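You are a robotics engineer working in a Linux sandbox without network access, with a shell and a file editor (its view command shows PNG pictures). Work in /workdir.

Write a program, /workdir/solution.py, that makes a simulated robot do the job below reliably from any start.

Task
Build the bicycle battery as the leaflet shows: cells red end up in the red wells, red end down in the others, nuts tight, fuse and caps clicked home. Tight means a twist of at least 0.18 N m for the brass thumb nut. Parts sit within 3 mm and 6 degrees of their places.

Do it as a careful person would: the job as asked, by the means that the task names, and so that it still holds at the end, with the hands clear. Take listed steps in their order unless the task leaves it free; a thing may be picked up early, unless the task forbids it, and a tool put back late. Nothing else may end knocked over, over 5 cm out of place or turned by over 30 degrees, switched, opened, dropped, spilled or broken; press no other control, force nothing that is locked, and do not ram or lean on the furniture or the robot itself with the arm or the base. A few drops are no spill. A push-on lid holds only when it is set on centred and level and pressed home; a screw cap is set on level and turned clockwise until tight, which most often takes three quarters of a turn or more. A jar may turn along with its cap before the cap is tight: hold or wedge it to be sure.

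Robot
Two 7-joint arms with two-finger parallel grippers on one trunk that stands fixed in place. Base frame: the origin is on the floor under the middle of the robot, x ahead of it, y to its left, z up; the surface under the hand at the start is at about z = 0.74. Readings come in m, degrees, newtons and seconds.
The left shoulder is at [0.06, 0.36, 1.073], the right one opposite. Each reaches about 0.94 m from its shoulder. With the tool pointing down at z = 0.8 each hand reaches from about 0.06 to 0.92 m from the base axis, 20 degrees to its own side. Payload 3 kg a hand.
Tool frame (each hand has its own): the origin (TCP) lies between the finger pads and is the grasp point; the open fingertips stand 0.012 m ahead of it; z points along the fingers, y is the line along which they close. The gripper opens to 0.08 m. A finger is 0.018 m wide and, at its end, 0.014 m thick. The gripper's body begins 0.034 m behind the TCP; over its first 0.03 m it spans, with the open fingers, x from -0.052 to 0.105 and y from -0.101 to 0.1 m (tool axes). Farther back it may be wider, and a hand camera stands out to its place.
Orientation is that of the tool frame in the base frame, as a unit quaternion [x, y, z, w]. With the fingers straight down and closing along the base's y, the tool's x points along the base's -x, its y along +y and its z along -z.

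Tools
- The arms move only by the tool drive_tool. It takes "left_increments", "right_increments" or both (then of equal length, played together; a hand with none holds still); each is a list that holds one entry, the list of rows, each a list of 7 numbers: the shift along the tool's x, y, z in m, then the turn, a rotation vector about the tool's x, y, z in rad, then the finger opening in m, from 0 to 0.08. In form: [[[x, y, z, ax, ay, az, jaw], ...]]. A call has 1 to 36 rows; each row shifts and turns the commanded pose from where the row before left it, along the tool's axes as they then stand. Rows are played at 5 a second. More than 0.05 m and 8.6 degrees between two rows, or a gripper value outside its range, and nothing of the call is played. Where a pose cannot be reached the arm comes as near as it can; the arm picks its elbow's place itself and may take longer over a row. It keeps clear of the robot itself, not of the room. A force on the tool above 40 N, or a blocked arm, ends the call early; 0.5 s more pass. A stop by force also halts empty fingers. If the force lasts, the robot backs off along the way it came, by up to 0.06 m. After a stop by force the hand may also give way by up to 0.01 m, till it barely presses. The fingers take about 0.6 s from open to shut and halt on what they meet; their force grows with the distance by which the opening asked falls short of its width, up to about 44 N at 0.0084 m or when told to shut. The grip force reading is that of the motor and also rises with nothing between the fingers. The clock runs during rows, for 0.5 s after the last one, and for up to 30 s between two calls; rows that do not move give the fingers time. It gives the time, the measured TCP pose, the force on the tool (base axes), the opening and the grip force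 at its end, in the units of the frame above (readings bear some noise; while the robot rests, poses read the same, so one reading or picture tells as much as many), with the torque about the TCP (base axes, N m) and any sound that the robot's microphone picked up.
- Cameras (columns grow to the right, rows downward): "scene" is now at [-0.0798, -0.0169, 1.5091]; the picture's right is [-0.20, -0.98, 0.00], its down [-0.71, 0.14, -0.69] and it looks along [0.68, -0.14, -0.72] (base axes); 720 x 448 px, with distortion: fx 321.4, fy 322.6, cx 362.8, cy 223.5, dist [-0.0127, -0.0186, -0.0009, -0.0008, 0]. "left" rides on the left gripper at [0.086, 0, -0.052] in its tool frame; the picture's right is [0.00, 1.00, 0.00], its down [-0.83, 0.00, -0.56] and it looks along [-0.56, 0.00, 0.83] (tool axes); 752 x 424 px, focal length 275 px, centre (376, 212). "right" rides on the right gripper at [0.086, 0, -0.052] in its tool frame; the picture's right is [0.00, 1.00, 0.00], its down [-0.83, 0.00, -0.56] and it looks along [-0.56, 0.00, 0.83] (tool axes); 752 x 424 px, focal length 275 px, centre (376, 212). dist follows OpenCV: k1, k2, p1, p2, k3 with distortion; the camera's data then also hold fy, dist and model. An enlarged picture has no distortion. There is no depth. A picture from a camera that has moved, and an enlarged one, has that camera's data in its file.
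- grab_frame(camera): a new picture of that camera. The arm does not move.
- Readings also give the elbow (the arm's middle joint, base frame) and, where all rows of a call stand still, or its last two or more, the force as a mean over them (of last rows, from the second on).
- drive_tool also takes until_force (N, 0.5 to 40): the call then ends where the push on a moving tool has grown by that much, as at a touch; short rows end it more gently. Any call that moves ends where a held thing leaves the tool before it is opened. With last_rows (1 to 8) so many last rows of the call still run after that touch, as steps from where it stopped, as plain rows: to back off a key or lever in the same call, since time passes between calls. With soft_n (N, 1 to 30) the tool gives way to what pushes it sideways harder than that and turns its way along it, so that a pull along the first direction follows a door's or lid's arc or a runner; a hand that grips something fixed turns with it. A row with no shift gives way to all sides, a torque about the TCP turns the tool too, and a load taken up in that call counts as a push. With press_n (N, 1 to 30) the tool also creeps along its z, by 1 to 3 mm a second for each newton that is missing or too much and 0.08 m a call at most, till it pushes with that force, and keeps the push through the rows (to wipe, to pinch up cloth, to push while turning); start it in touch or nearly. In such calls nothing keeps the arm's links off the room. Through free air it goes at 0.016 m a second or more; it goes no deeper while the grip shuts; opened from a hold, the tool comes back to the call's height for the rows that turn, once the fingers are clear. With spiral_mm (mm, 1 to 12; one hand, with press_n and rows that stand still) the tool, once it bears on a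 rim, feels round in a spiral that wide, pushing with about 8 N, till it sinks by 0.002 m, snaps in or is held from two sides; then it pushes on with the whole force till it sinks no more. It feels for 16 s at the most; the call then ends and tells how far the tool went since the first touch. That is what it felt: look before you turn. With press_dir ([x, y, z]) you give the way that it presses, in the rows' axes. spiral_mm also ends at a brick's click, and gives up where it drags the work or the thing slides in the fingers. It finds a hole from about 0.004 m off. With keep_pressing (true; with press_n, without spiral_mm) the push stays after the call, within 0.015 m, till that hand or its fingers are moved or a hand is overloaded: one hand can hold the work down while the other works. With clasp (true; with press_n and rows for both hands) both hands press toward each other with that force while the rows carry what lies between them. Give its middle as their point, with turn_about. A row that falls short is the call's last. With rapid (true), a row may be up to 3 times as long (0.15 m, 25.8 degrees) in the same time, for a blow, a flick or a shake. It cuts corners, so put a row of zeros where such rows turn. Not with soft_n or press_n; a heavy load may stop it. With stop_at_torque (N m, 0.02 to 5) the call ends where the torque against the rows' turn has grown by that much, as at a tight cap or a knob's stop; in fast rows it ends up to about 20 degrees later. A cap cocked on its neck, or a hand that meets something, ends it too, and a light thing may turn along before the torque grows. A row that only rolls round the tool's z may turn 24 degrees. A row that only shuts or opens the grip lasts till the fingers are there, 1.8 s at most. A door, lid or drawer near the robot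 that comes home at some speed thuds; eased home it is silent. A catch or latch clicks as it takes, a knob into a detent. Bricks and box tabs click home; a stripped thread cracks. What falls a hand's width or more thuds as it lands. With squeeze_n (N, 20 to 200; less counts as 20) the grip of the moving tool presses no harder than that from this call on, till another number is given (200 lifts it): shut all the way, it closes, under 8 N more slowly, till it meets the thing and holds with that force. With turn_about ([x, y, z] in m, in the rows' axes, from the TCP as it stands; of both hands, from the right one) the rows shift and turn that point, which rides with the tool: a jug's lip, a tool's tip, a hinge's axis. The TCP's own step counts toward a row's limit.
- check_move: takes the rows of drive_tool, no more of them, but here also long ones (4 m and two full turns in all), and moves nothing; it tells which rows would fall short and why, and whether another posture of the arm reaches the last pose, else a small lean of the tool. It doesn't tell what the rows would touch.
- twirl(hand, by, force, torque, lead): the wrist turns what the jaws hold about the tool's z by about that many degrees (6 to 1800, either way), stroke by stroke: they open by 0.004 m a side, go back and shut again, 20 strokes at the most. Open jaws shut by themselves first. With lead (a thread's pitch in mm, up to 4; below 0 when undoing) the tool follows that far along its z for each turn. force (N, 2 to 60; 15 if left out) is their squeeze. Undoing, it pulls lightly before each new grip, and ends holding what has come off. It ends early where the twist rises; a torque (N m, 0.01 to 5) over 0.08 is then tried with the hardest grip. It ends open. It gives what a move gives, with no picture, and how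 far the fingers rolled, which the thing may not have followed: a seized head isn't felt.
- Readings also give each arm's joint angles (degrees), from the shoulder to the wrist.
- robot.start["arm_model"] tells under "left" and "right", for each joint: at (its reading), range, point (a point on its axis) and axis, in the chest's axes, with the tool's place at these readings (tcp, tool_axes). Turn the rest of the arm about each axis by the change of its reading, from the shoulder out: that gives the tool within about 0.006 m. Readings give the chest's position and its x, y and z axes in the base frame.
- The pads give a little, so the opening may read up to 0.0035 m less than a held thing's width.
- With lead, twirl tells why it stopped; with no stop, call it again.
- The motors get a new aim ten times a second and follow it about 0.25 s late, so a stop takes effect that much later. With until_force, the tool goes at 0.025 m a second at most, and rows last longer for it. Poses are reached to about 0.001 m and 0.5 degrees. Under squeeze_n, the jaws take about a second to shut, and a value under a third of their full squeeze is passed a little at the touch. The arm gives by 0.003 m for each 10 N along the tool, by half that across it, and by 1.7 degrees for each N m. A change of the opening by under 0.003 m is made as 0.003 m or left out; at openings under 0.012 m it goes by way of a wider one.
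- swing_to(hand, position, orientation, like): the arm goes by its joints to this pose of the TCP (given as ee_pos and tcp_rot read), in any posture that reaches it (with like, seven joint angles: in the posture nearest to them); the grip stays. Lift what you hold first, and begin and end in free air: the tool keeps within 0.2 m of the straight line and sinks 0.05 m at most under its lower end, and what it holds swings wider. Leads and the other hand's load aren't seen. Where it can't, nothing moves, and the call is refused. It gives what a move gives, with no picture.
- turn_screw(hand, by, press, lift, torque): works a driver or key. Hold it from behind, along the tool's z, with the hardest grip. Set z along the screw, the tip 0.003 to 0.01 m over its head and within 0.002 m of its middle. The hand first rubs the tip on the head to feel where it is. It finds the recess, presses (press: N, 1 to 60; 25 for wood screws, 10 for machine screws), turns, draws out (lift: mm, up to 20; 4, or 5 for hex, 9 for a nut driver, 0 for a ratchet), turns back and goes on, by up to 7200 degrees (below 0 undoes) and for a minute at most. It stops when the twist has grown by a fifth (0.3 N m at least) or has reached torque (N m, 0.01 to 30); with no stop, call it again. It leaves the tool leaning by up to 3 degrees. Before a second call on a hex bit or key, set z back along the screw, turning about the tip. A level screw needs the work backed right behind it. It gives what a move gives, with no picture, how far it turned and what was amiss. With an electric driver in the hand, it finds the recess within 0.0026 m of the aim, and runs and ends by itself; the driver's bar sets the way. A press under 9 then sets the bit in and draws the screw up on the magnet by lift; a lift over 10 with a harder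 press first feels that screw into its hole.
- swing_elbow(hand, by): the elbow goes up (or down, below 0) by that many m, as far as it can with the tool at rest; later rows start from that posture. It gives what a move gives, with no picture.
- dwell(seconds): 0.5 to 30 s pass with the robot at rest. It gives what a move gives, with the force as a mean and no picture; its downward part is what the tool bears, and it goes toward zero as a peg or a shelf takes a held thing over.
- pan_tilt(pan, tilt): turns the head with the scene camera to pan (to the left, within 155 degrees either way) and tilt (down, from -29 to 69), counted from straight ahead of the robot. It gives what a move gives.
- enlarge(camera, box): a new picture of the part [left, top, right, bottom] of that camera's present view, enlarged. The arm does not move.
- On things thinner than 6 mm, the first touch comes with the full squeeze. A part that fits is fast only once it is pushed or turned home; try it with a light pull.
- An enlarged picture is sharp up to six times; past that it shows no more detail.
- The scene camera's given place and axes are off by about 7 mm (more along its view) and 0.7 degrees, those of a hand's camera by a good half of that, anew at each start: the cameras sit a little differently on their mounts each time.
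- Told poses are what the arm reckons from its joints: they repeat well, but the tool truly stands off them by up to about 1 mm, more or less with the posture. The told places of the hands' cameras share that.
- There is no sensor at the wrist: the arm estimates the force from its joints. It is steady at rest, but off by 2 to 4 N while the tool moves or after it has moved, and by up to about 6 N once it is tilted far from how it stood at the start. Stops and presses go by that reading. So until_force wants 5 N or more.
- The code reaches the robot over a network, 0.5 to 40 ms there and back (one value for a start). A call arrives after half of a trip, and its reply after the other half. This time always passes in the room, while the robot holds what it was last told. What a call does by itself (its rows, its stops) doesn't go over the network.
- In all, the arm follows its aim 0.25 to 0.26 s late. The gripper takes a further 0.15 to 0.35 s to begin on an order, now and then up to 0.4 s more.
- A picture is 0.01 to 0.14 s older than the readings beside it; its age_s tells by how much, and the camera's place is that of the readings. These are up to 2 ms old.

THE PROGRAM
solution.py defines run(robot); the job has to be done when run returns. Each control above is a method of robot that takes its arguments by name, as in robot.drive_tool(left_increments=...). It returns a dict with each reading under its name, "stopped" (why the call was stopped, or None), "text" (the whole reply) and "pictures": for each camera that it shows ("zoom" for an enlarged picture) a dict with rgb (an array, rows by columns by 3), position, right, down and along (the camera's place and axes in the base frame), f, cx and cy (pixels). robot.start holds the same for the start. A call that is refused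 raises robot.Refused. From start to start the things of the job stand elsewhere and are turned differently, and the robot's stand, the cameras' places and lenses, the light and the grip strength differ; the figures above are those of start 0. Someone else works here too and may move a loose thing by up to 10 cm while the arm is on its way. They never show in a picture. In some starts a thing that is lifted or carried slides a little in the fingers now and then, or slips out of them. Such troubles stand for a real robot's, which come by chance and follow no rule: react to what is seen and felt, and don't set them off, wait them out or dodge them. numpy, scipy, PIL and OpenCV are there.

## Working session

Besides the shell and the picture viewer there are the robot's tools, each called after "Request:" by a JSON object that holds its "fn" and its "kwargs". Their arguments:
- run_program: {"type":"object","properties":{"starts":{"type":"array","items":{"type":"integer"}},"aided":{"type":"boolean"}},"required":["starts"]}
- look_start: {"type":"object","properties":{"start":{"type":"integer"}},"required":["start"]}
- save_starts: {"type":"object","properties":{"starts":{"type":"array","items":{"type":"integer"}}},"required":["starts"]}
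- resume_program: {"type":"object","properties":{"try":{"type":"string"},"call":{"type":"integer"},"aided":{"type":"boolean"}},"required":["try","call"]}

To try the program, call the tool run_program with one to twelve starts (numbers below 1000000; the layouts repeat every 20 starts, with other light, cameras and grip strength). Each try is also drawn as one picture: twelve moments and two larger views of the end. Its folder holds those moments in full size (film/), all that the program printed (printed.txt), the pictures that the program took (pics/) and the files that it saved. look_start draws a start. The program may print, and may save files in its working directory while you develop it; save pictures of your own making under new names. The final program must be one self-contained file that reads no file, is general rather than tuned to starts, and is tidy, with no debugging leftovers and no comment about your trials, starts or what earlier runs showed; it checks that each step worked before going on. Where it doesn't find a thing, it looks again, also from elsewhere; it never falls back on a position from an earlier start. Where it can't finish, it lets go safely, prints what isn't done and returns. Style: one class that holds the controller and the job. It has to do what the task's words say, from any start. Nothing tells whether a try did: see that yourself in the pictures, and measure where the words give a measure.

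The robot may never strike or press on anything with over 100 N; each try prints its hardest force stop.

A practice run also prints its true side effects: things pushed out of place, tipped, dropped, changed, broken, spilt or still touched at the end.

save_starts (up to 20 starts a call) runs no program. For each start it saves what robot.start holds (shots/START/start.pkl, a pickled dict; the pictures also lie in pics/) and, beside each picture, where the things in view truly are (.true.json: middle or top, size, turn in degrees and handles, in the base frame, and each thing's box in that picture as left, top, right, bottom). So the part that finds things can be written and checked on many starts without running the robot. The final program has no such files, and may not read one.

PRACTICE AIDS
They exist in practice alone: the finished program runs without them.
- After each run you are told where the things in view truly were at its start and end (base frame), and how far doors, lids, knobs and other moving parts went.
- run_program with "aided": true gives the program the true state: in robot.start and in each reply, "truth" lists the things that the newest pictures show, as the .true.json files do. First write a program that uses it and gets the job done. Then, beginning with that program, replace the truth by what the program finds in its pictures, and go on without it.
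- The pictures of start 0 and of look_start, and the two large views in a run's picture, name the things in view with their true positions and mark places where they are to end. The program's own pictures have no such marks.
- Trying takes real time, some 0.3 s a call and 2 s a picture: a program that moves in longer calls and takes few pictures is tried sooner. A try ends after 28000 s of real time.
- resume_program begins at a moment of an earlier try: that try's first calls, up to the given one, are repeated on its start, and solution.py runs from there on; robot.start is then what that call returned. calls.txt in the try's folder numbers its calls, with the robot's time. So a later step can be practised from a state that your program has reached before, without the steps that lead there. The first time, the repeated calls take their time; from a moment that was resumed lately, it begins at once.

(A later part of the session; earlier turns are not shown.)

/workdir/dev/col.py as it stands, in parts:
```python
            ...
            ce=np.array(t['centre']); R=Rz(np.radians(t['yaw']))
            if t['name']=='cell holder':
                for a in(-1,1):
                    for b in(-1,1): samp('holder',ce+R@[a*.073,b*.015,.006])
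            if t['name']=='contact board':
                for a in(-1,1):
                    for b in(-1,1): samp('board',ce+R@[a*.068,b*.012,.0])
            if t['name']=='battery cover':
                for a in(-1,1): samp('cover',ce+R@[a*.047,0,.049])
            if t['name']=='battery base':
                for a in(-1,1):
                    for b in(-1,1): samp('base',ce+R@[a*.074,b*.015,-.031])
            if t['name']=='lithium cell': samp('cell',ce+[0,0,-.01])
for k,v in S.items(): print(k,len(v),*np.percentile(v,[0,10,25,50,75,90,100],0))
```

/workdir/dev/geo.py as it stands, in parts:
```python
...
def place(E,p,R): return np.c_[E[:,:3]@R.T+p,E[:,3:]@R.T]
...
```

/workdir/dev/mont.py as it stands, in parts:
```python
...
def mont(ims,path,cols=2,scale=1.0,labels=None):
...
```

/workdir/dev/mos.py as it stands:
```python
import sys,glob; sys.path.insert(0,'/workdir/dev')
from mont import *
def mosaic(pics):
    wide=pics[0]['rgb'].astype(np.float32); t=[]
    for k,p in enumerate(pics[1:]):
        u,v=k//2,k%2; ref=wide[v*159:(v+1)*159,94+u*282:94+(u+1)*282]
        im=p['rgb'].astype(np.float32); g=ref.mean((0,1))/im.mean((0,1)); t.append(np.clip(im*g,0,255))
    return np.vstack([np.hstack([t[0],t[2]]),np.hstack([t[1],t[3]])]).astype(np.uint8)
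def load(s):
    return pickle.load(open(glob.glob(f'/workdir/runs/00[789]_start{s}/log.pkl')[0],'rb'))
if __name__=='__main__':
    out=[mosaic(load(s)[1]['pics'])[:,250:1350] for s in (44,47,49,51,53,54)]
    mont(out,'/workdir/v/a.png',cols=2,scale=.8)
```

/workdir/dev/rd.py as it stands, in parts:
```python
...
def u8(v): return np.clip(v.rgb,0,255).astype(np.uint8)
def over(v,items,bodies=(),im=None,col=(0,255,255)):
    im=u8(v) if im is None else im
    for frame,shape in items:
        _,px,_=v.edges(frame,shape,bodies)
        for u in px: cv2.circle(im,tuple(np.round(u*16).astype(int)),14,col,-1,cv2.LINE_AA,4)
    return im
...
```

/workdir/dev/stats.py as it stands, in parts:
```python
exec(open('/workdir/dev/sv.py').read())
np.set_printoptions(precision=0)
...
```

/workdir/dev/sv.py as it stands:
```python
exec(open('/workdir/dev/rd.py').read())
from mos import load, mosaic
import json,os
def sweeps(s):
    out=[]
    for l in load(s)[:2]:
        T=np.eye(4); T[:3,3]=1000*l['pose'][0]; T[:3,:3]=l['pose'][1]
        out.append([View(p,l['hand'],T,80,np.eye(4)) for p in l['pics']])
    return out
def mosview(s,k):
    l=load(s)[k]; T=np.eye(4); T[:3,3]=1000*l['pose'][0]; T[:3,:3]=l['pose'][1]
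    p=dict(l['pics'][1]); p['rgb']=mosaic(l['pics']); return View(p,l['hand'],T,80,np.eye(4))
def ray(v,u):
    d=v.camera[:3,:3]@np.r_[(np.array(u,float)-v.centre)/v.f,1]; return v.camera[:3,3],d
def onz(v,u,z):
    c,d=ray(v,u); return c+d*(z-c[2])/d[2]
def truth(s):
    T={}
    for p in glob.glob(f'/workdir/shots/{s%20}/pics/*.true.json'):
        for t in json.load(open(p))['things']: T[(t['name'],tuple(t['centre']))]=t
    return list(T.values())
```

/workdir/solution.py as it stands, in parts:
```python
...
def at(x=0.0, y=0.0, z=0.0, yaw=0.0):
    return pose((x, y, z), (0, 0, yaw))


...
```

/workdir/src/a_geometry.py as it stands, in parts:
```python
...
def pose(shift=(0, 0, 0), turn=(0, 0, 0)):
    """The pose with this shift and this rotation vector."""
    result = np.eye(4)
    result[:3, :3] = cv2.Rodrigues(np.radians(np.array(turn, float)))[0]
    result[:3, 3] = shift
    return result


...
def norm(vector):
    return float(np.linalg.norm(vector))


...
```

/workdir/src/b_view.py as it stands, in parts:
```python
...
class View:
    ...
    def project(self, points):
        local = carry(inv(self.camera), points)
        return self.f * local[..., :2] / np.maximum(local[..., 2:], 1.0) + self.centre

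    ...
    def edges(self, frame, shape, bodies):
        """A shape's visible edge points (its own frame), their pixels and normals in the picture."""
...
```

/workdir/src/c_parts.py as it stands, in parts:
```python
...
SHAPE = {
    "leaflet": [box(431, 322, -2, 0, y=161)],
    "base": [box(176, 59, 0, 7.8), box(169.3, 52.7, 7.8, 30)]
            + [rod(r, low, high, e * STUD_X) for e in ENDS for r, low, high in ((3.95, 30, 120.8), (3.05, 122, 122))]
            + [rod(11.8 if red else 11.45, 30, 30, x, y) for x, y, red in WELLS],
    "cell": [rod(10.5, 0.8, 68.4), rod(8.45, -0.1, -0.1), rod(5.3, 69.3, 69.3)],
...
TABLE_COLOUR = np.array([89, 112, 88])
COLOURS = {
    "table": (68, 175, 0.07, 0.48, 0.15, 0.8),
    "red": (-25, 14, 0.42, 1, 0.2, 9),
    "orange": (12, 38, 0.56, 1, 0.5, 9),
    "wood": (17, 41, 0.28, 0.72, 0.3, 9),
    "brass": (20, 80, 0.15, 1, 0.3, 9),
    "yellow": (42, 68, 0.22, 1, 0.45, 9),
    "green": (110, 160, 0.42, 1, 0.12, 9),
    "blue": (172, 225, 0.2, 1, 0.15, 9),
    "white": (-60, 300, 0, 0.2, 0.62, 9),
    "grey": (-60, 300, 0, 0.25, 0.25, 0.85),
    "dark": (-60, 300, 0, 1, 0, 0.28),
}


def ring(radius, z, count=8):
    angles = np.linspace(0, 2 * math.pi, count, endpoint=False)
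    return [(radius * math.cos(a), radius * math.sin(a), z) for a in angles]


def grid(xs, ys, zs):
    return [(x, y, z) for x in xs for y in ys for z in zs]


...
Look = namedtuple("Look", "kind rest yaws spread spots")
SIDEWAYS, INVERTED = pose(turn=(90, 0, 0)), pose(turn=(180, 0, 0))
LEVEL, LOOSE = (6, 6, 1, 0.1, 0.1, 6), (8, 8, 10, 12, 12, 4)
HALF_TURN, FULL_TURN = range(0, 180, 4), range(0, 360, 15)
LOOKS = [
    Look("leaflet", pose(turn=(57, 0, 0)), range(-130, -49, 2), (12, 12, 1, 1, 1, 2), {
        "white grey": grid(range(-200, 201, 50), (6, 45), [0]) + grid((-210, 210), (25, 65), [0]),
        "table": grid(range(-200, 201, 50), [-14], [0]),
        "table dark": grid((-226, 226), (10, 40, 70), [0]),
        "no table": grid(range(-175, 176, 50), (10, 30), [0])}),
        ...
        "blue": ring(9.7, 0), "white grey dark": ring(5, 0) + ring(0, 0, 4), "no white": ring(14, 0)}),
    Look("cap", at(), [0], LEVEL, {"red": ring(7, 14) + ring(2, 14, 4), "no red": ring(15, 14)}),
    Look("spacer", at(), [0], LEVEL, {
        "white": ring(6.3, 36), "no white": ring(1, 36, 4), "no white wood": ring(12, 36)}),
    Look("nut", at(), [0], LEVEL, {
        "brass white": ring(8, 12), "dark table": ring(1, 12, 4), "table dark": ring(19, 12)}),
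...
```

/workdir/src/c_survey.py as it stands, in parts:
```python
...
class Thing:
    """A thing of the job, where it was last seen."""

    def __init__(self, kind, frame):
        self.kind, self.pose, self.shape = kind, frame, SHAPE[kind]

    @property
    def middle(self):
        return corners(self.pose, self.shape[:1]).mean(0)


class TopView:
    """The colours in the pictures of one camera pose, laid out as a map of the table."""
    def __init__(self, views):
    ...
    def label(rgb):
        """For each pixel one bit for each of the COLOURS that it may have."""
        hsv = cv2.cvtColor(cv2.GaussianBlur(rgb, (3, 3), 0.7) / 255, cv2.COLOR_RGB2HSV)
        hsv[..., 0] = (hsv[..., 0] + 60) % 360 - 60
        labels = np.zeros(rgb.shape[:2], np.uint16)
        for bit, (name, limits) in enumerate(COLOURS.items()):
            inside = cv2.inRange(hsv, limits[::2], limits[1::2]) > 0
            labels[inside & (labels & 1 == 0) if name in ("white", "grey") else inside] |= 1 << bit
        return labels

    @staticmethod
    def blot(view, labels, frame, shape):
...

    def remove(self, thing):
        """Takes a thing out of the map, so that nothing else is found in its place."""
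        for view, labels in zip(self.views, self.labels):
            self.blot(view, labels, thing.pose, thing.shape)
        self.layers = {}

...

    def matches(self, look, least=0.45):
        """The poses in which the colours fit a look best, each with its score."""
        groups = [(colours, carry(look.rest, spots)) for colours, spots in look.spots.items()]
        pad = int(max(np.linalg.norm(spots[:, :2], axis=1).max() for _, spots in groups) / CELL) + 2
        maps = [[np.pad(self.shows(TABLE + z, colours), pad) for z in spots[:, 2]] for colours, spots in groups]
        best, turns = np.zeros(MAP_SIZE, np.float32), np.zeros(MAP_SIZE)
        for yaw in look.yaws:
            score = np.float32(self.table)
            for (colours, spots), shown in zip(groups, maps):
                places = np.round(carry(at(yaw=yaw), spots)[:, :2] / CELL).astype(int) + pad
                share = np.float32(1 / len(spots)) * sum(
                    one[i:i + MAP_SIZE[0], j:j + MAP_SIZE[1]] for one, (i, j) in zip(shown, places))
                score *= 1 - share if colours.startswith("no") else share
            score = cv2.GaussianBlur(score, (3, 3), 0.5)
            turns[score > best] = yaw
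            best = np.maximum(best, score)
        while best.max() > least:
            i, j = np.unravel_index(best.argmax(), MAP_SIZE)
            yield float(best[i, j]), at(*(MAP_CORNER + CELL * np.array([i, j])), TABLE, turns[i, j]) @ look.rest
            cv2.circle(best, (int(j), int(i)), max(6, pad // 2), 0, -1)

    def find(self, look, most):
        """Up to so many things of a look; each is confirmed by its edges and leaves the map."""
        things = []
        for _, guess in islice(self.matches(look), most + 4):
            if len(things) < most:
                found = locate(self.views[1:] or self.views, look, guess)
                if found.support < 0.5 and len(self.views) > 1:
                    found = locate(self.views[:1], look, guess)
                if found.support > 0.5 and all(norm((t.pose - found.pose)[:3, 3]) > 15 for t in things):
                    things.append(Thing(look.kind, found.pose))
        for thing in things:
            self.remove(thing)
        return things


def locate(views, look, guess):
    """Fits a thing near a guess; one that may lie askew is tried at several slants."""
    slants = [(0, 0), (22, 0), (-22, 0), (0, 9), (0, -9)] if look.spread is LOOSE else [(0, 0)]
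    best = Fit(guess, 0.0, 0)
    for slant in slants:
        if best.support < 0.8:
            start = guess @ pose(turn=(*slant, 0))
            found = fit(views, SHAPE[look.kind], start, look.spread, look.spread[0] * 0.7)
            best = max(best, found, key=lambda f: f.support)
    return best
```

View /workdir/v/a.png

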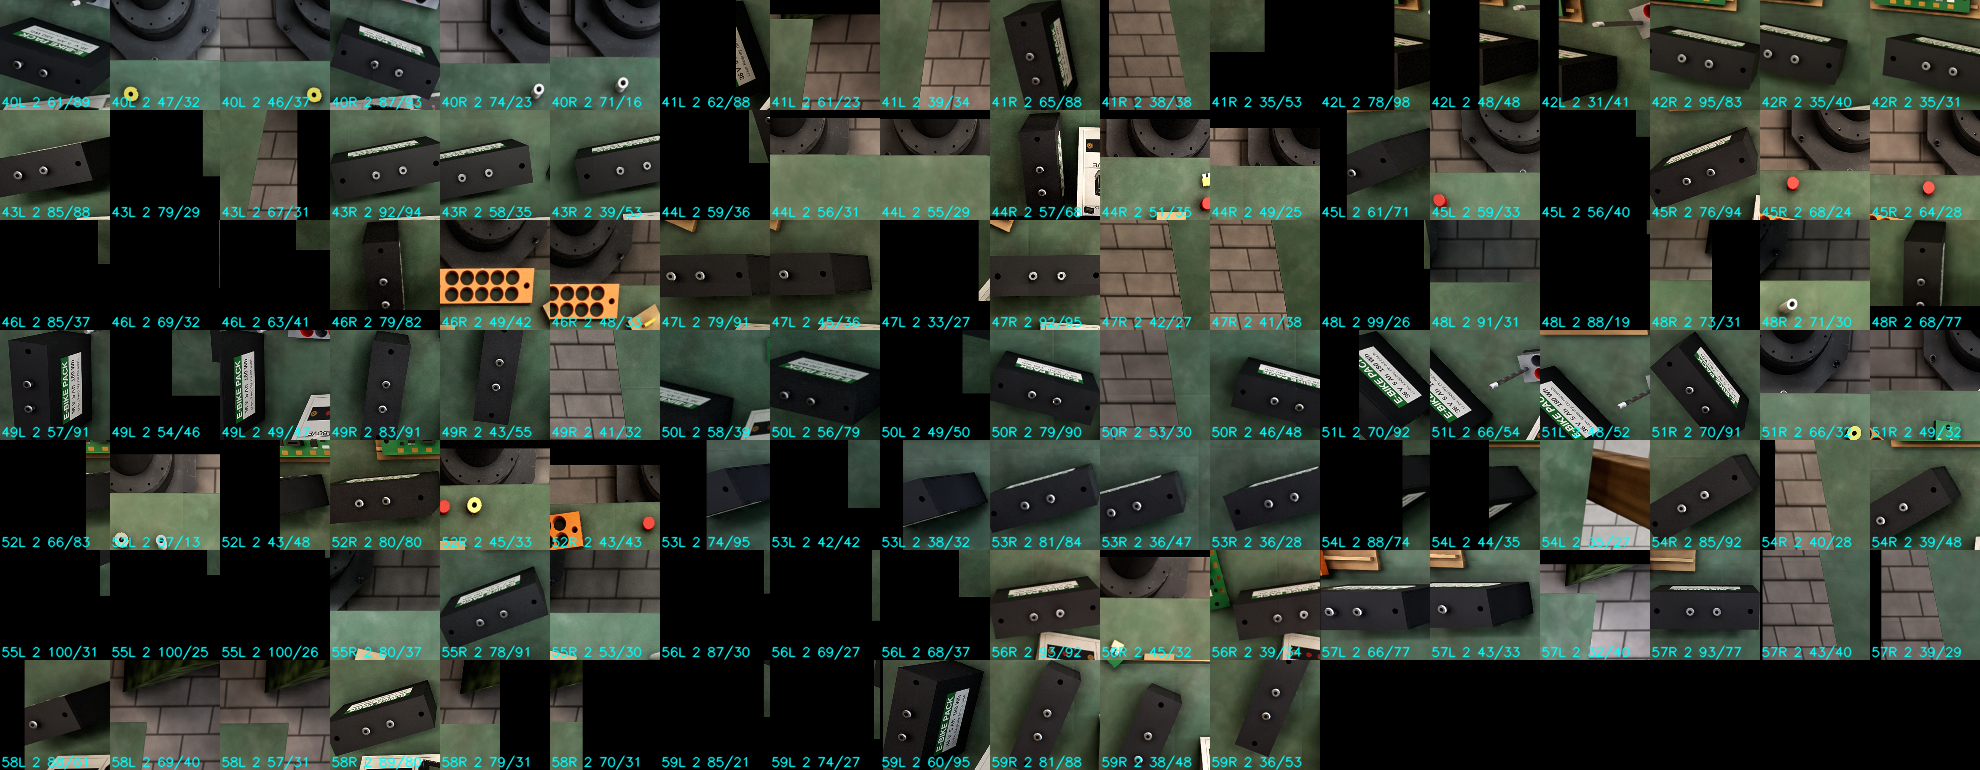

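```bash
cd /workdir; python3 - <<'E'
p='src/c_parts.py'; s=open(p).read()
a=s.index('COLOURS = {'); b=s.index('def ring')
s=s[:a]+'''COLOURS = {
    "table": (72, 175, 0.08, 0.48, 0.15, 0.8),
    "green": (110, 160, 0.42, 1, 0.12, 9),
    "dark": (-60, 300, 0, 1, 0, 0.28),
    "red": (-25, 14, 0.38, 1, 0.2, 9),
    "orange": (14, 42, 0.55, 1, 0.55, 9),
    "wood": (17, 40, 0.3, 0.7, 0.3, 9),
    "brass": (20, 85, 0.12, 1, 0.3, 9),
    "yellow": (42, 78, 0.2, 1, 0.5, 9),
    "blue": (175, 225, 0.22, 1, 0.15, 9),
    "white": (-60, 300, 0, 0.24, 0.62, 9),
    "grey": (-60, 300, 0, 0.22, 0.31, 0.85),
}
COUNT = {"leaflet": 1, "base": 1, "cover": 1, "holder": 1, "board": 1, "cell": 10, "cap": 2, "spacer": 2,
         "nut": 2, "fuse": 1}


'''+s[b:]
s=s.replace('''    Look("cap", at(), [0]''','''    Look("cell", at(z=10.5) @ SIDEWAYS @ at(z=-35), FULL_TURN, LEVEL, {
        "blue": grid((-5, 5), [0], (8, 28, 48)), "red": grid((-5, 5), [0], [63]),
        "no blue red": grid((-17, 17), [0], (8, 35, 62))}),
    Look("cap", at(), [0]''')
s=s.replace('''    Look("spacer", at(), [0]''','''    Look("cap", at(z=9.8) @ SIDEWAYS @ at(z=-7), FULL_TURN, LEVEL, {
        "red": grid((-7, 0, 7), [0], (3, 11)), "no red": grid((-14, 14), [0], [7]) + grid([0], [0], (-5, 19))}),
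    Look("spacer", at(), [0]''')
s=s.replace('''    Look("nut", at(), [0]''','''    Look("spacer", at(z=8) @ SIDEWAYS @ at(z=-18), FULL_TURN[:12], LEVEL, {
        "white": grid((-4, 4), [0], (4, 13, 23, 32)),
        "table dark": grid((-14, 14), [0], (6, 30)) + grid([0], [0], (-8, 44))}),
    Look("nut", at(), [0]''')
open(p,'w').write(s)
p='src/c_survey.py'; s=open(p).read()
s=s.replace('''        for bit, (name, limits) in enumerate(COLOURS.items()):
            inside = cv2.inRange(hsv, limits[::2], limits[1::2]) > 0
            labels[inside & (labels & 1 == 0) if name in ("white", "grey") else inside] |= 1 << bit
        return labels
''','''        for bit, limits in enumerate(COLOURS.values()):
            labels[cv2.inRange(hsv, limits[::2], limits[1::2]) > 0] |= 1 << bit
        return np.where(labels & 1, labels & 7, labels)
''').replace('"""For each pixel one bit for each of the COLOURS that it may have."""','"""For each pixel a bit for each of the COLOURS that it may have; the table has only the first three."""')
s=s.replace('''    def __init__(self, kind, frame):
        self.kind, self.pose, self.shape = kind, frame, SHAPE[kind]
''','''    def __init__(self, kind, frame, look=None, quality=1.0):
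        self.kind, self.pose, self.look, self.quality, self.shape = kind, frame, look, quality, SHAPE[kind]
''')
s=s.replace('least=0.45','least=0.25')
a=s.index('    def find(self'); b=s.index('def locate')
s=s[:a]+'''    def find(self, look, most):
        """The things that may be there in this look, each rated by its colours and its edges."""
        things = []
        for score, guess in islice(self.matches(look), most + 3):
            found = locate(self.views[1:] or self.views, look, guess)
            if found.support < 0.6 and len(self.views) > 1:
                found = max(found, locate(self.views[:1], look, guess), key=lambda f: f.support)
            things.append(Thing(look.kind, found.pose, look, math.sqrt(score) * found.support))
        return things


def find_all(tops, wanted):
    """Finds so many things of each kind in the top views, large ones first."""
    things = []
    for kind, most in wanted.items():
        seen = [t for top in tops for look in LOOKS if look.kind == kind and most for t in top.find(look, most)]
        chosen = []
        for thing in sorted(seen, key=lambda t: -t.quality):
            if thing.quality > 0.5 and len(chosen) < most and all(norm(t.middle - thing.middle) > 19 for t in chosen):
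                chosen.append(thing)
        for top in tops:
            top.remove(chosen)
        things += chosen
    return things


'''+s[b:]
s=s.replace('''    def remove(self, thing):
        """Takes a thing out of the map, so that nothing else is found in its place."""
        for view, labels in zip(self.views, self.labels):
            self.blot(view, labels, thing.pose, thing.shape)
''','''    def remove(self, things):
        """Takes things out of the map, so that nothing else is found in their place."""
        for view, labels in zip(self.views, self.labels):
            for thing in things:
                self.blot(view, labels, thing.pose, thing.shape)
''')
open(p,'w').write(s)
E
cat > dev/fa.py <<'E'
exec(open('/workdir/dev/sv.py').read())
import time
SS=list(map(int,sys.argv[1:]))
NAME={'battery base':'base','lithium cell':'cell','cell holder':'holder','contact board':'board','battery cover':'cover','spacer tube':'spacer'}
for s in SS:
    t=time.time(); tops=[TopView(v) for v in sweeps(s)]; T=find_all(tops,{k:v+(1 if k!='leaflet' else 0) for k,v in COUNT.items()}) if os.environ.get('X') else find_all(tops,COUNT); line=''
    for k in COUNT:
        q=[th for th in T if th.kind==k]
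        line+=f" {k[:3].upper()} "+' '.join(f"{th.quality*100:.0f}"+('abcd'[[l.rest is th.look.rest for l in LOOKS if l.kind==k].index(True)] if k in('cell','cap','fuse','spacer') else '') for th in q[(7 if k=='cell' else 0):])
        if k in('holder','board'):
            for th in q[:1]: e=Rotation.from_matrix(th.pose[:3,:3]).as_euler('ZYX',degrees=True); line+=f"(p{e[1]:.0f} r{e[2]:.0f} z{th.pose[2,3]:.0f})"
    err=[0]
    for tr in truth(s):
        if tr['name'] in NAME:
            q=[norm(th.middle[:2]-1000*np.array(tr['centre'][:2])) for th in T if th.kind==NAME[tr['name']]]; err.append(min(q) if q else 999)
    print(s,f'{time.time()-t:.0f}s err {max(err):.0f}',line,flush=True)
    pickle.dump(dict(things=[(th.kind,th.pose,[l.rest is th.look.rest for l in LOOKS].index(True),th.quality) for th in T]),open(f'/tmp/fa{s}.pkl','wb'))
E
export OMP_NUM_THREADS=1 OPENBLAS_NUM_THREADS=1; X=1 python3 dev/fa.py 25 33 40 41 42 43 44 45 46 47 48 49 > /tmp/o1 & X=1 python3 dev/fa.py 35 37 50 51 52 53 54 55 56 57 58 59 >/tmp/o2; wait; cat /tmp/o1 /tmp/o2
```

```text
25 26s err 0  LEA 58 BAS 77 COV  HOL 82 52(p-4 r-16 z749) BOA 99(p0 r1 z763) CEL 72b 71b 62c 60b CAP 97a 93a 54b SPA 95a 87a 64b NUT 99 97 52 FUS 98b
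33 24s err 0  LEA 78 BAS 79 COV 75 HOL 95(p-2 r-6 z748) BOA 95(p-4 r17 z762) CEL 65c 64c 63b 62b CAP 97a 87a SPA 88a 86a NUT 100 97 FUS 96a 64b
40 16s err 44  LEA 56 BAS 80 COV 85 HOL 82 59(p9 r1 z752) BOA 98(p0 r-2 z755) CEL 71b 69c 65c 62b CAP 91a 88a SPA 86a 80a 54b NUT 74 70 FUS 90a
41 17s err 42  LEA 91 BAS 75 COV 68 HOL 88 51(p0 r0 z752) BOA 100(p-0 r-0 z762) CEL 71c 69c 67b 66b CAP 94a 88a SPA 92a 90a 67b NUT 96 FUS 94a
42 11s err 999  LEA 84 BAS 75 COV 85 HOL 93 54(p3 r-7 z750) BOA  CEL 69b 68c 68c 68c CAP 94a 87a SPA 93a 90a 69b NUT 88 FUS 100a
43 16s err 46  LEA 83 BAS 77 COV 84 HOL 83(p-0 r-0 z751) BOA 99(p-0 r-0 z750) CEL 74b 71c 68c 67b CAP 97a 91a 51a SPA 94a 89a 63a NUT 94 FUS 96a
44 12s err 999  LEA 84 BAS 78 COV 50 HOL 93 56(p-1 r-10 z748) BOA  CEL 69b 69b 64c 63c CAP 100a 99a 61b SPA 96a 90a 60a NUT 97 95 FUS 93a 67b
45 20s err 0  LEA 84 BAS 81 COV 74 HOL 89 54(p-5 r-18 z756) BOA  CEL 76b 75c 68c 67b CAP 100a 99a SPA 92a 87a 58b NUT 94 FUS 57b 52b
46 17s err 65  LEA 81 BAS 81 COV 71 HOL 89(p0 r1 z737) BOA 99(p-9 r-3 z756) CEL 71c 66c 65b 63a CAP 99a 88b 65a SPA 92a 92a 63a NUT 100 FUS 87b
47 23s err 16  LEA 84 BAS 70 COV 90 HOL 84 52(p0 r-0 z754) BOA 97(p0 r14 z744) CEL 74b 70b 66c 65b CAP 100a SPA 97a 96a 96a NUT 94 53 FUS 92a
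48 19s err 23  LEA 66 BAS 75 COV 60 HOL 62(p0 r47 z757) BOA 100(p6 r2 z744) CEL 66b 66b 65b 64c CAP 100a 94a 83a SPA 93a 88a 64a NUT 99 96 52 FUS 94a 55b
49 15s err 37  LEA 89 BAS 74 COV 78 HOL 89(p7 r-1 z754) BOA 98(p-0 r26 z749) CEL 70b 69c 65c 59c CAP 97a 97a SPA 95a 94a 51b NUT 100 97 FUS 94a
35 27s err 0  LEA  BAS 62 COV  HOL 94 61(p1 r-2 z746) BOA 100(p1 r0 z747) CEL 71b 67b 66b 66c CAP 99a 78b 72a SPA 94a 91a 65b NUT 100 96 FUS 95b 64a
37 21s err 0  LEA 63 BAS 68 COV 85 HOL 87(p-0 r0 z759) BOA 74(p6 r2 z745) CEL 69b 68b 66c 65b CAP 92a 91a 61b SPA 96a 95a 54b NUT 97 94 FUS 95a
50 16s err 52  LEA 89 BAS 79 COV 73 HOL 78(p-8 r-0 z750) BOA 97(p-1 r1 z745) CEL 66c 65c 59c 59b CAP 94a 91a SPA 84a 83a 74b NUT 99 94 FUS 91a
51 23s err 6  LEA 85 BAS 74 COV 74 HOL 95(p-6 r-5 z751) BOA 88(p-0 r-28 z752) CEL 71c 70b 66b 65b CAP 97a 97a 63b SPA 94a 89a 80a NUT 99 FUS 100b
52 12s err 999  LEA 94 BAS 76 COV 71 HOL 93 54(p-1 r-1 z740) BOA  CEL 78b 70b 67b 65c CAP 100b 99a SPA 95a 93a 67a NUT 100 FUS 95a 62b
53 16s err 0  LEA 84 BAS 73 COV 73 HOL 92(p-2 r-5 z743) BOA 90(p-5 r17 z750) CEL 62c 62c 62b 62b CAP 100a 91a SPA 96a 96a NUT 99 94 FUS 97a
54 18s err 47  LEA 83 BAS 67 COV 84 HOL 76(p-1 r33 z759) BOA 100(p-0 r0 z759) CEL 67b 60c 59b 58c CAP 91a 71b 63b SPA 91a 88a 64a NUT 79 FUS 99b
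55 13s err 0  LEA 88 BAS 80 COV 80 HOL 91 54(p2 r-3 z757) BOA  CEL 64b 62b 62c 60b CAP 100a 80a SPA 91a 89a 51b NUT 100 97 FUS 94b 50b
56 19s err 46  LEA 88 BAS 75 COV 83 HOL 95 53(p-1 r0 z757) BOA 90(p3 r-1 z745) CEL 68c 66c 65c 64c CAP 97a 91a 68a SPA 93a 88a 70a NUT 97 77 FUS 100a 55b
57 21s err 0  LEA 72 BAS 80 COV 74 HOL 87 51(p0 r1 z749) BOA  CEL 69b 65c 61c 60c CAP 99a 93a SPA 96a 89a 75b NUT 97 91 FUS 96a 63b
58 18s err 42  LEA 61 BAS 72 61 COV 71 51 HOL 86 69(p-4 r-14 z742) BOA 100 55(p-0 r-0 z748) CEL 71b 70b 70c 67c CAP 99a 97a 90b SPA 91a 87a 52b NUT 97 95 FUS 51b
59 15s err 39  LEA 85 BAS 73 COV 73 HOL 96(p-0 r0 z741) BOA 86(p-0 r0 z757) CEL 70b 69b 69b 64b CAP 91a 91a 65b SPA 91a 90a NUT 99 93 FUS 96a
```

```bash
cd /workdir; python3 - <<'E'
p='src/c_survey.py'; s=open(p).read()
a=s.index('def find_all'); b=s.index('def locate')
s=s[:a]+'''def find_all(tops, wanted, doubt=lambda thing: 1.0):
    """Finds so many things of each kind in the top views, by their looks in the order of LOOKS."""
    things = []
    for look in LOOKS:
        most = min(wanted[look.kind] - sum(t.kind == look.kind for t in things), look.most)
        seen = [thing for top in tops if most > 0 for thing in top.find(look, most)]
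        chosen = []
        for thing in sorted(seen, key=lambda t: -t.quality * doubt(t)):
            if thing.quality * doubt(thing) > 0.5 and all(norm(t.middle - thing.middle) > 19 for t in chosen):
                chosen.append(thing)
        for top in tops:
            top.remove(chosen[:most])
        things += chosen[:most]
    return things


'''.replace("min(wanted[look.kind] - sum(t.kind == look.kind for t in things), look.most)","wanted[look.kind] - sum(t.kind == look.kind for t in things)")+s[b:]
open(p,'w').write(s)
p='src/c_parts.py'; s=open(p).read()
import re
a=s.index('LOOKS = [\n')+len('LOOKS = [\n'); b=s.rindex(']')
L=['    Look('+x for x in s[a:b].split('    Look(')[1:]]
lying=[x for x in L if 'SIDEWAYS' in x and '"fuse"' not in x]; rest=[x for x in L if x not in lying]
nut=[x for x in rest if '"nut"' in x]; i=[k for k,x in enumerate(rest) if '"spacer"' in x][0]; rest.remove(nut[0]); rest.insert(i,nut[0])
s=s[:a]+''.join(rest+lying)+s[b:]
open(p,'w').write(s)
E
cat >> dev/fa.py <<'E'
    if os.environ.get('Y'):
        line=''
        for look in LOOKS[5:]:
            q=[t.quality for top in tops for t in top.find(look,1)]; line+=f' {look.kind} {max(q+[0])*100:.0f}'
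        print('      rest',line,flush=True)
E
export OMP_NUM_THREADS=1 OPENBLAS_NUM_THREADS=1; Y=1 python3 dev/fa.py 25 33 40 41 42 43 44 45 46 47 48 49 > /tmp/o1 & Y=1 python3 dev/fa.py 35 37 50 51 52 53 54 55 56 57 58 59 >/tmp/o2; wait; cat /tmp/o1 /tmp/o2
```

```text
25 18s err 0  LEA 58 BAS 77 COV  HOL 82(p-4 r-16 z749) BOA 99(p0 r1 z763) CEL 72b 71b 60b CAP 97a 93a SPA 95a 87a NUT 99 97 FUS 98b
      rest  cell 0 cell 0 cap 43 nut 52 spacer 48 fuse 0 fuse 25 cell 0 cap 60 spacer 64
33 15s err 0  LEA 78 BAS 79 COV 75 HOL 95(p-2 r-6 z748) BOA 95(p-4 r17 z762) CEL 63b 62b 61b CAP 97a 87a SPA 88a 86a NUT 100 97 FUS 96a
      rest  cell 0 cell 0 cap 44 nut 49 spacer 37 fuse 22 fuse 57 cell 0 cap 49 spacer 55
40 14s err 9  LEA 56 BAS 80 COV 85 HOL 82(p9 r1 z752) BOA 98(p0 r-2 z755) CEL 71b 62b 60b CAP 91a 88a SPA 86a 80a NUT 74 70 FUS 90a
      rest  cell 0 cell 0 cap 65 nut 31 spacer 57 fuse 0 fuse 25 cell 0 cap 69 spacer 54
41 13s err 51  LEA 91 BAS 75 COV 68 HOL 88(p0 r0 z752) BOA 100(p-0 r-0 z762) CEL 59b 57b CAP 94a 88a SPA 92a 90a NUT 96 93 FUS 94a
      rest  cell 0 cell 50 cap 72 nut 48 spacer 54 fuse 43 fuse 47 cell 0 cap 67 spacer 46
42 9s err 6  LEA 84 BAS 75 COV 85 HOL 93(p3 r-7 z750) BOA 98(p-1 r-1 z753) CEL 69b 67b 64b CAP 94a 87a SPA 93a 90a NUT 93 88 FUS 100a
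      rest  cell 0 cell 0 cap 57 nut 32 spacer 56 fuse 31 fuse 0 cell 0 cap 52 spacer 27
43 10s err 8  LEA 83 BAS 77 COV 84 HOL 83(p-0 r-0 z751) BOA 99(p-0 r-0 z750) CEL 74b 67b 67b CAP 97a 91a SPA 94a 89a NUT 94 92 FUS 96a
      rest  cell 0 cell 0 cap 51 nut 33 spacer 26 fuse 0 fuse 44 cell 0 cap 50 spacer 25
44 12s err 41  LEA 84 BAS 78 COV 50 HOL 93(p-1 r-10 z748) BOA 100(p-0 r-1 z744) CEL 68b 59b 58b CAP 100a 99a SPA 96a 90a NUT 97 97 FUS 93a
      rest  cell 21 cell 56 cap 83 nut 66 spacer 69 fuse 45 fuse 67 cell 0 cap 61 spacer 50
45 12s err 0  LEA 84 BAS 81 COV 74 HOL 89(p-5 r-18 z756) BOA 99(p0 r-1 z757) CEL 76b 67b 64b CAP 100a 99a SPA 92a 87a NUT 100 94 FUS 57b
      rest  cell 0 cell 0 cap 63 nut 39 spacer 22 fuse 43 fuse 52 cell 0 cap 60 spacer 46
46 12s err 45  LEA 81 BAS 81 COV 71 HOL 89(p0 r1 z737) BOA 99(p-9 r-3 z756) CEL 62b 60b 58b CAP 99a 88a SPA 92a 92a NUT 100 91 FUS 87b
      rest  cell 64 cell 56 cap 69 nut 41 spacer 93 fuse 0 fuse 68 cell 51 cap 69 spacer 58
47 12s err 295  LEA 84 BAS 70 COV 90 HOL 84(p0 r-0 z754) BOA 97(p0 r14 z744) CEL 74b 70b 65b CAP 100a 70b SPA 96a 96a NUT 94 66 FUS 92a
      rest  cell 0 cell 59 cap 0 nut 44 spacer 48 fuse 0 fuse 32 cell 0 cap 36 spacer 51
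48 13s err 43  LEA 66 BAS 75 COV 60 HOL 62(p0 r47 z757) BOA 100(p6 r2 z744) CEL 72b 67b 66b CAP 100a 94a SPA 93a 88a NUT 99 96 FUS 94a
      rest  cell 75 cell 66 cap 83 nut 53 spacer 69 fuse 0 fuse 55 cell 58 cap 83 spacer 46
49 12s err 12  LEA 89 BAS 74 COV 78 HOL 89(p7 r-1 z754) BOA 98(p-0 r26 z749) CEL 57b 56b 55b CAP 97a 97a SPA 95a 94a NUT 100 97 FUS 94a
      rest  cell 35 cell 40 cap 85 nut 38 spacer 77 fuse 38 fuse 34 cell 0 cap 54 spacer 53
35 18s err 0  LEA  BAS 62 COV  HOL 94(p1 r-2 z746) BOA 98(p-0 r1 z745) CEL 71b 67b 66b CAP 99a 72a SPA 94a 91a NUT 100 96 FUS 64a
      rest  cell 47 cell 59 cap 69 nut 49 spacer 52 fuse 53 fuse 95 cell 32 cap 78 spacer 65
37 13s err 0  LEA 63 BAS 68 COV 85 HOL 87(p-0 r0 z759) BOA 74(p6 r2 z745) CEL 65b 65b 64b CAP 92a 91a SPA 96a 95a NUT 97 94 FUS 95a
      rest  cell 0 cell 56 cap 64 nut 40 spacer 66 fuse 21 fuse 0 cell 40 cap 53 spacer 56
50 15s err 44  LEA 89 BAS 79 COV 73 HOL 78(p-8 r-0 z750) BOA 97(p-1 r1 z745) CEL 54b 54b 51b CAP 94a 91a SPA 84a 83a NUT 99 94 FUS 91a
      rest  cell 0 cell 39 cap 30 nut 38 spacer 57 fuse 36 fuse 19 cell 0 cap 28 spacer 48
51 15s err 6  LEA 85 BAS 74 COV 74 HOL 95(p-6 r-5 z751) BOA 88(p-0 r-28 z752) CEL 70b 66b 65b CAP 97a 97a SPA 94a 89a NUT 99 94 FUS 100b
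      rest  cell 0 cell 0 cap 61 nut 41 spacer 64 fuse 0 fuse 37 cell 0 cap 63 spacer 57
52 11s err 12  LEA 94 BAS 76 COV 71 HOL 93(p-1 r-1 z740) BOA 100(p0 r-0 z752) CEL 78b 70b 67b CAP 99a 97a SPA 95a 93a NUT 100 94 FUS 95a
      rest  cell 0 cell 0 cap 52 nut 42 spacer 41 fuse 45 fuse 62 cell 0 cap 63 spacer 54
53 11s err 0  LEA 84 BAS 73 COV 73 HOL 92(p-2 r-5 z743) BOA 90(p-5 r17 z750) CEL 62b 54b 54b CAP 100a 91a SPA 96a 96a NUT 99 94 FUS 97a
      rest  cell 0 cell 45 cap 32 nut 35 spacer 40 fuse 22 fuse 36 cell 0 cap 56 spacer 49
54 12s err 9  LEA 83 BAS 67 COV 84 HOL 76(p-1 r33 z759) BOA 100(p-0 r0 z759) CEL 67b 59b 55b CAP 91a 61a SPA 91a 88a NUT 95 79 FUS 99b
      rest  cell 49 cell 0 cap 67 nut 32 spacer 63 fuse 42 fuse 54 cell 0 cap 60 spacer 58
55 14s err 0  LEA 88 BAS 80 COV 80 HOL 91(p2 r-3 z757) BOA 100(p-0 r0 z760) CEL 62b 60b 58b CAP 100a 80a SPA 91a 89a NUT 100 97 FUS 94b
      rest  cell 0 cell 0 cap 56 nut 37 spacer 65 fuse 0 fuse 85 cell 0 cap 63 spacer 34
56 12s err 11  LEA 88 BAS 75 COV 83 HOL 95(p-1 r0 z757) BOA 90(p3 r-1 z745) CEL 60b 57b 54b CAP 97a 91a SPA 93a 88a NUT 97 88 FUS 100a
      rest  cell 43 cell 39 cap 76 nut 33 spacer 70 fuse 45 fuse 61 cell 47 cap 59 spacer 46
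57 16s err 0  LEA 72 BAS 80 COV 74 HOL 87(p0 r1 z749) BOA  CEL 56b 53b CAP 99a 93a SPA 96a 89a NUT 97 91 FUS 96a
      rest  cell 30 cell 48 cap 69 nut 46 spacer 73 fuse 56 fuse 63 cell 32 cap 55 spacer 75
58 12s err 15  LEA 61 BAS 72 COV 71 HOL 86(p-4 r-14 z742) BOA 100(p-0 r-0 z748) CEL 71b 70b 66b CAP 99a 97a SPA 91a 87a NUT 97 95 FUS 51b
      rest  cell 66 cell 49 cap 94 nut 67 spacer 83 fuse 50 fuse 40 cell 52 cap 76 spacer 52
59 16s err 39  LEA 85 BAS 73 COV 73 HOL 96(p-0 r0 z741) BOA 86(p-0 r0 z757) CEL 70b 69b 69b CAP 91a 91a SPA 91a 90a NUT 99 93 FUS 96a
      rest  cell 0 cell 57 cap 68 nut 35 spacer 35 fuse 39 fuse 45 cell 0 cap 68 spacer 49
```

```bash
cd /workdir; cat > dev/ann.py <<'E'
exec(open('/workdir/dev/sv.py').read())
out=[]
k=int(sys.argv[1]); 
for s in map(int,sys.argv[2:]):
    T=pickle.load(open(f'/tmp/fa{s}.pkl','rb'))['things']; v=mosview(s,k); im=u8(v)
    for kind,P,li,q in T:
        im=over(v,[(P,SHAPE[kind])],im=im,col=(0,255,255) if q>.7 else (255,0,255))
        u=v.project(P[None,:3,3])[0].astype(int); cv2.putText(im,f'{kind[:3]}{q*100:.0f}',(int(u[0])+12,int(u[1])),0,.6,(255,255,255),2)
    out.append(im[:,200:1300])
mont(out,'v/a.png',cols=3,scale=.6,labels=sys.argv[2:])
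E
python3 dev/ann.py 0 41 44 46 47 48 50 59 58 35
```

```text
(no output)
```

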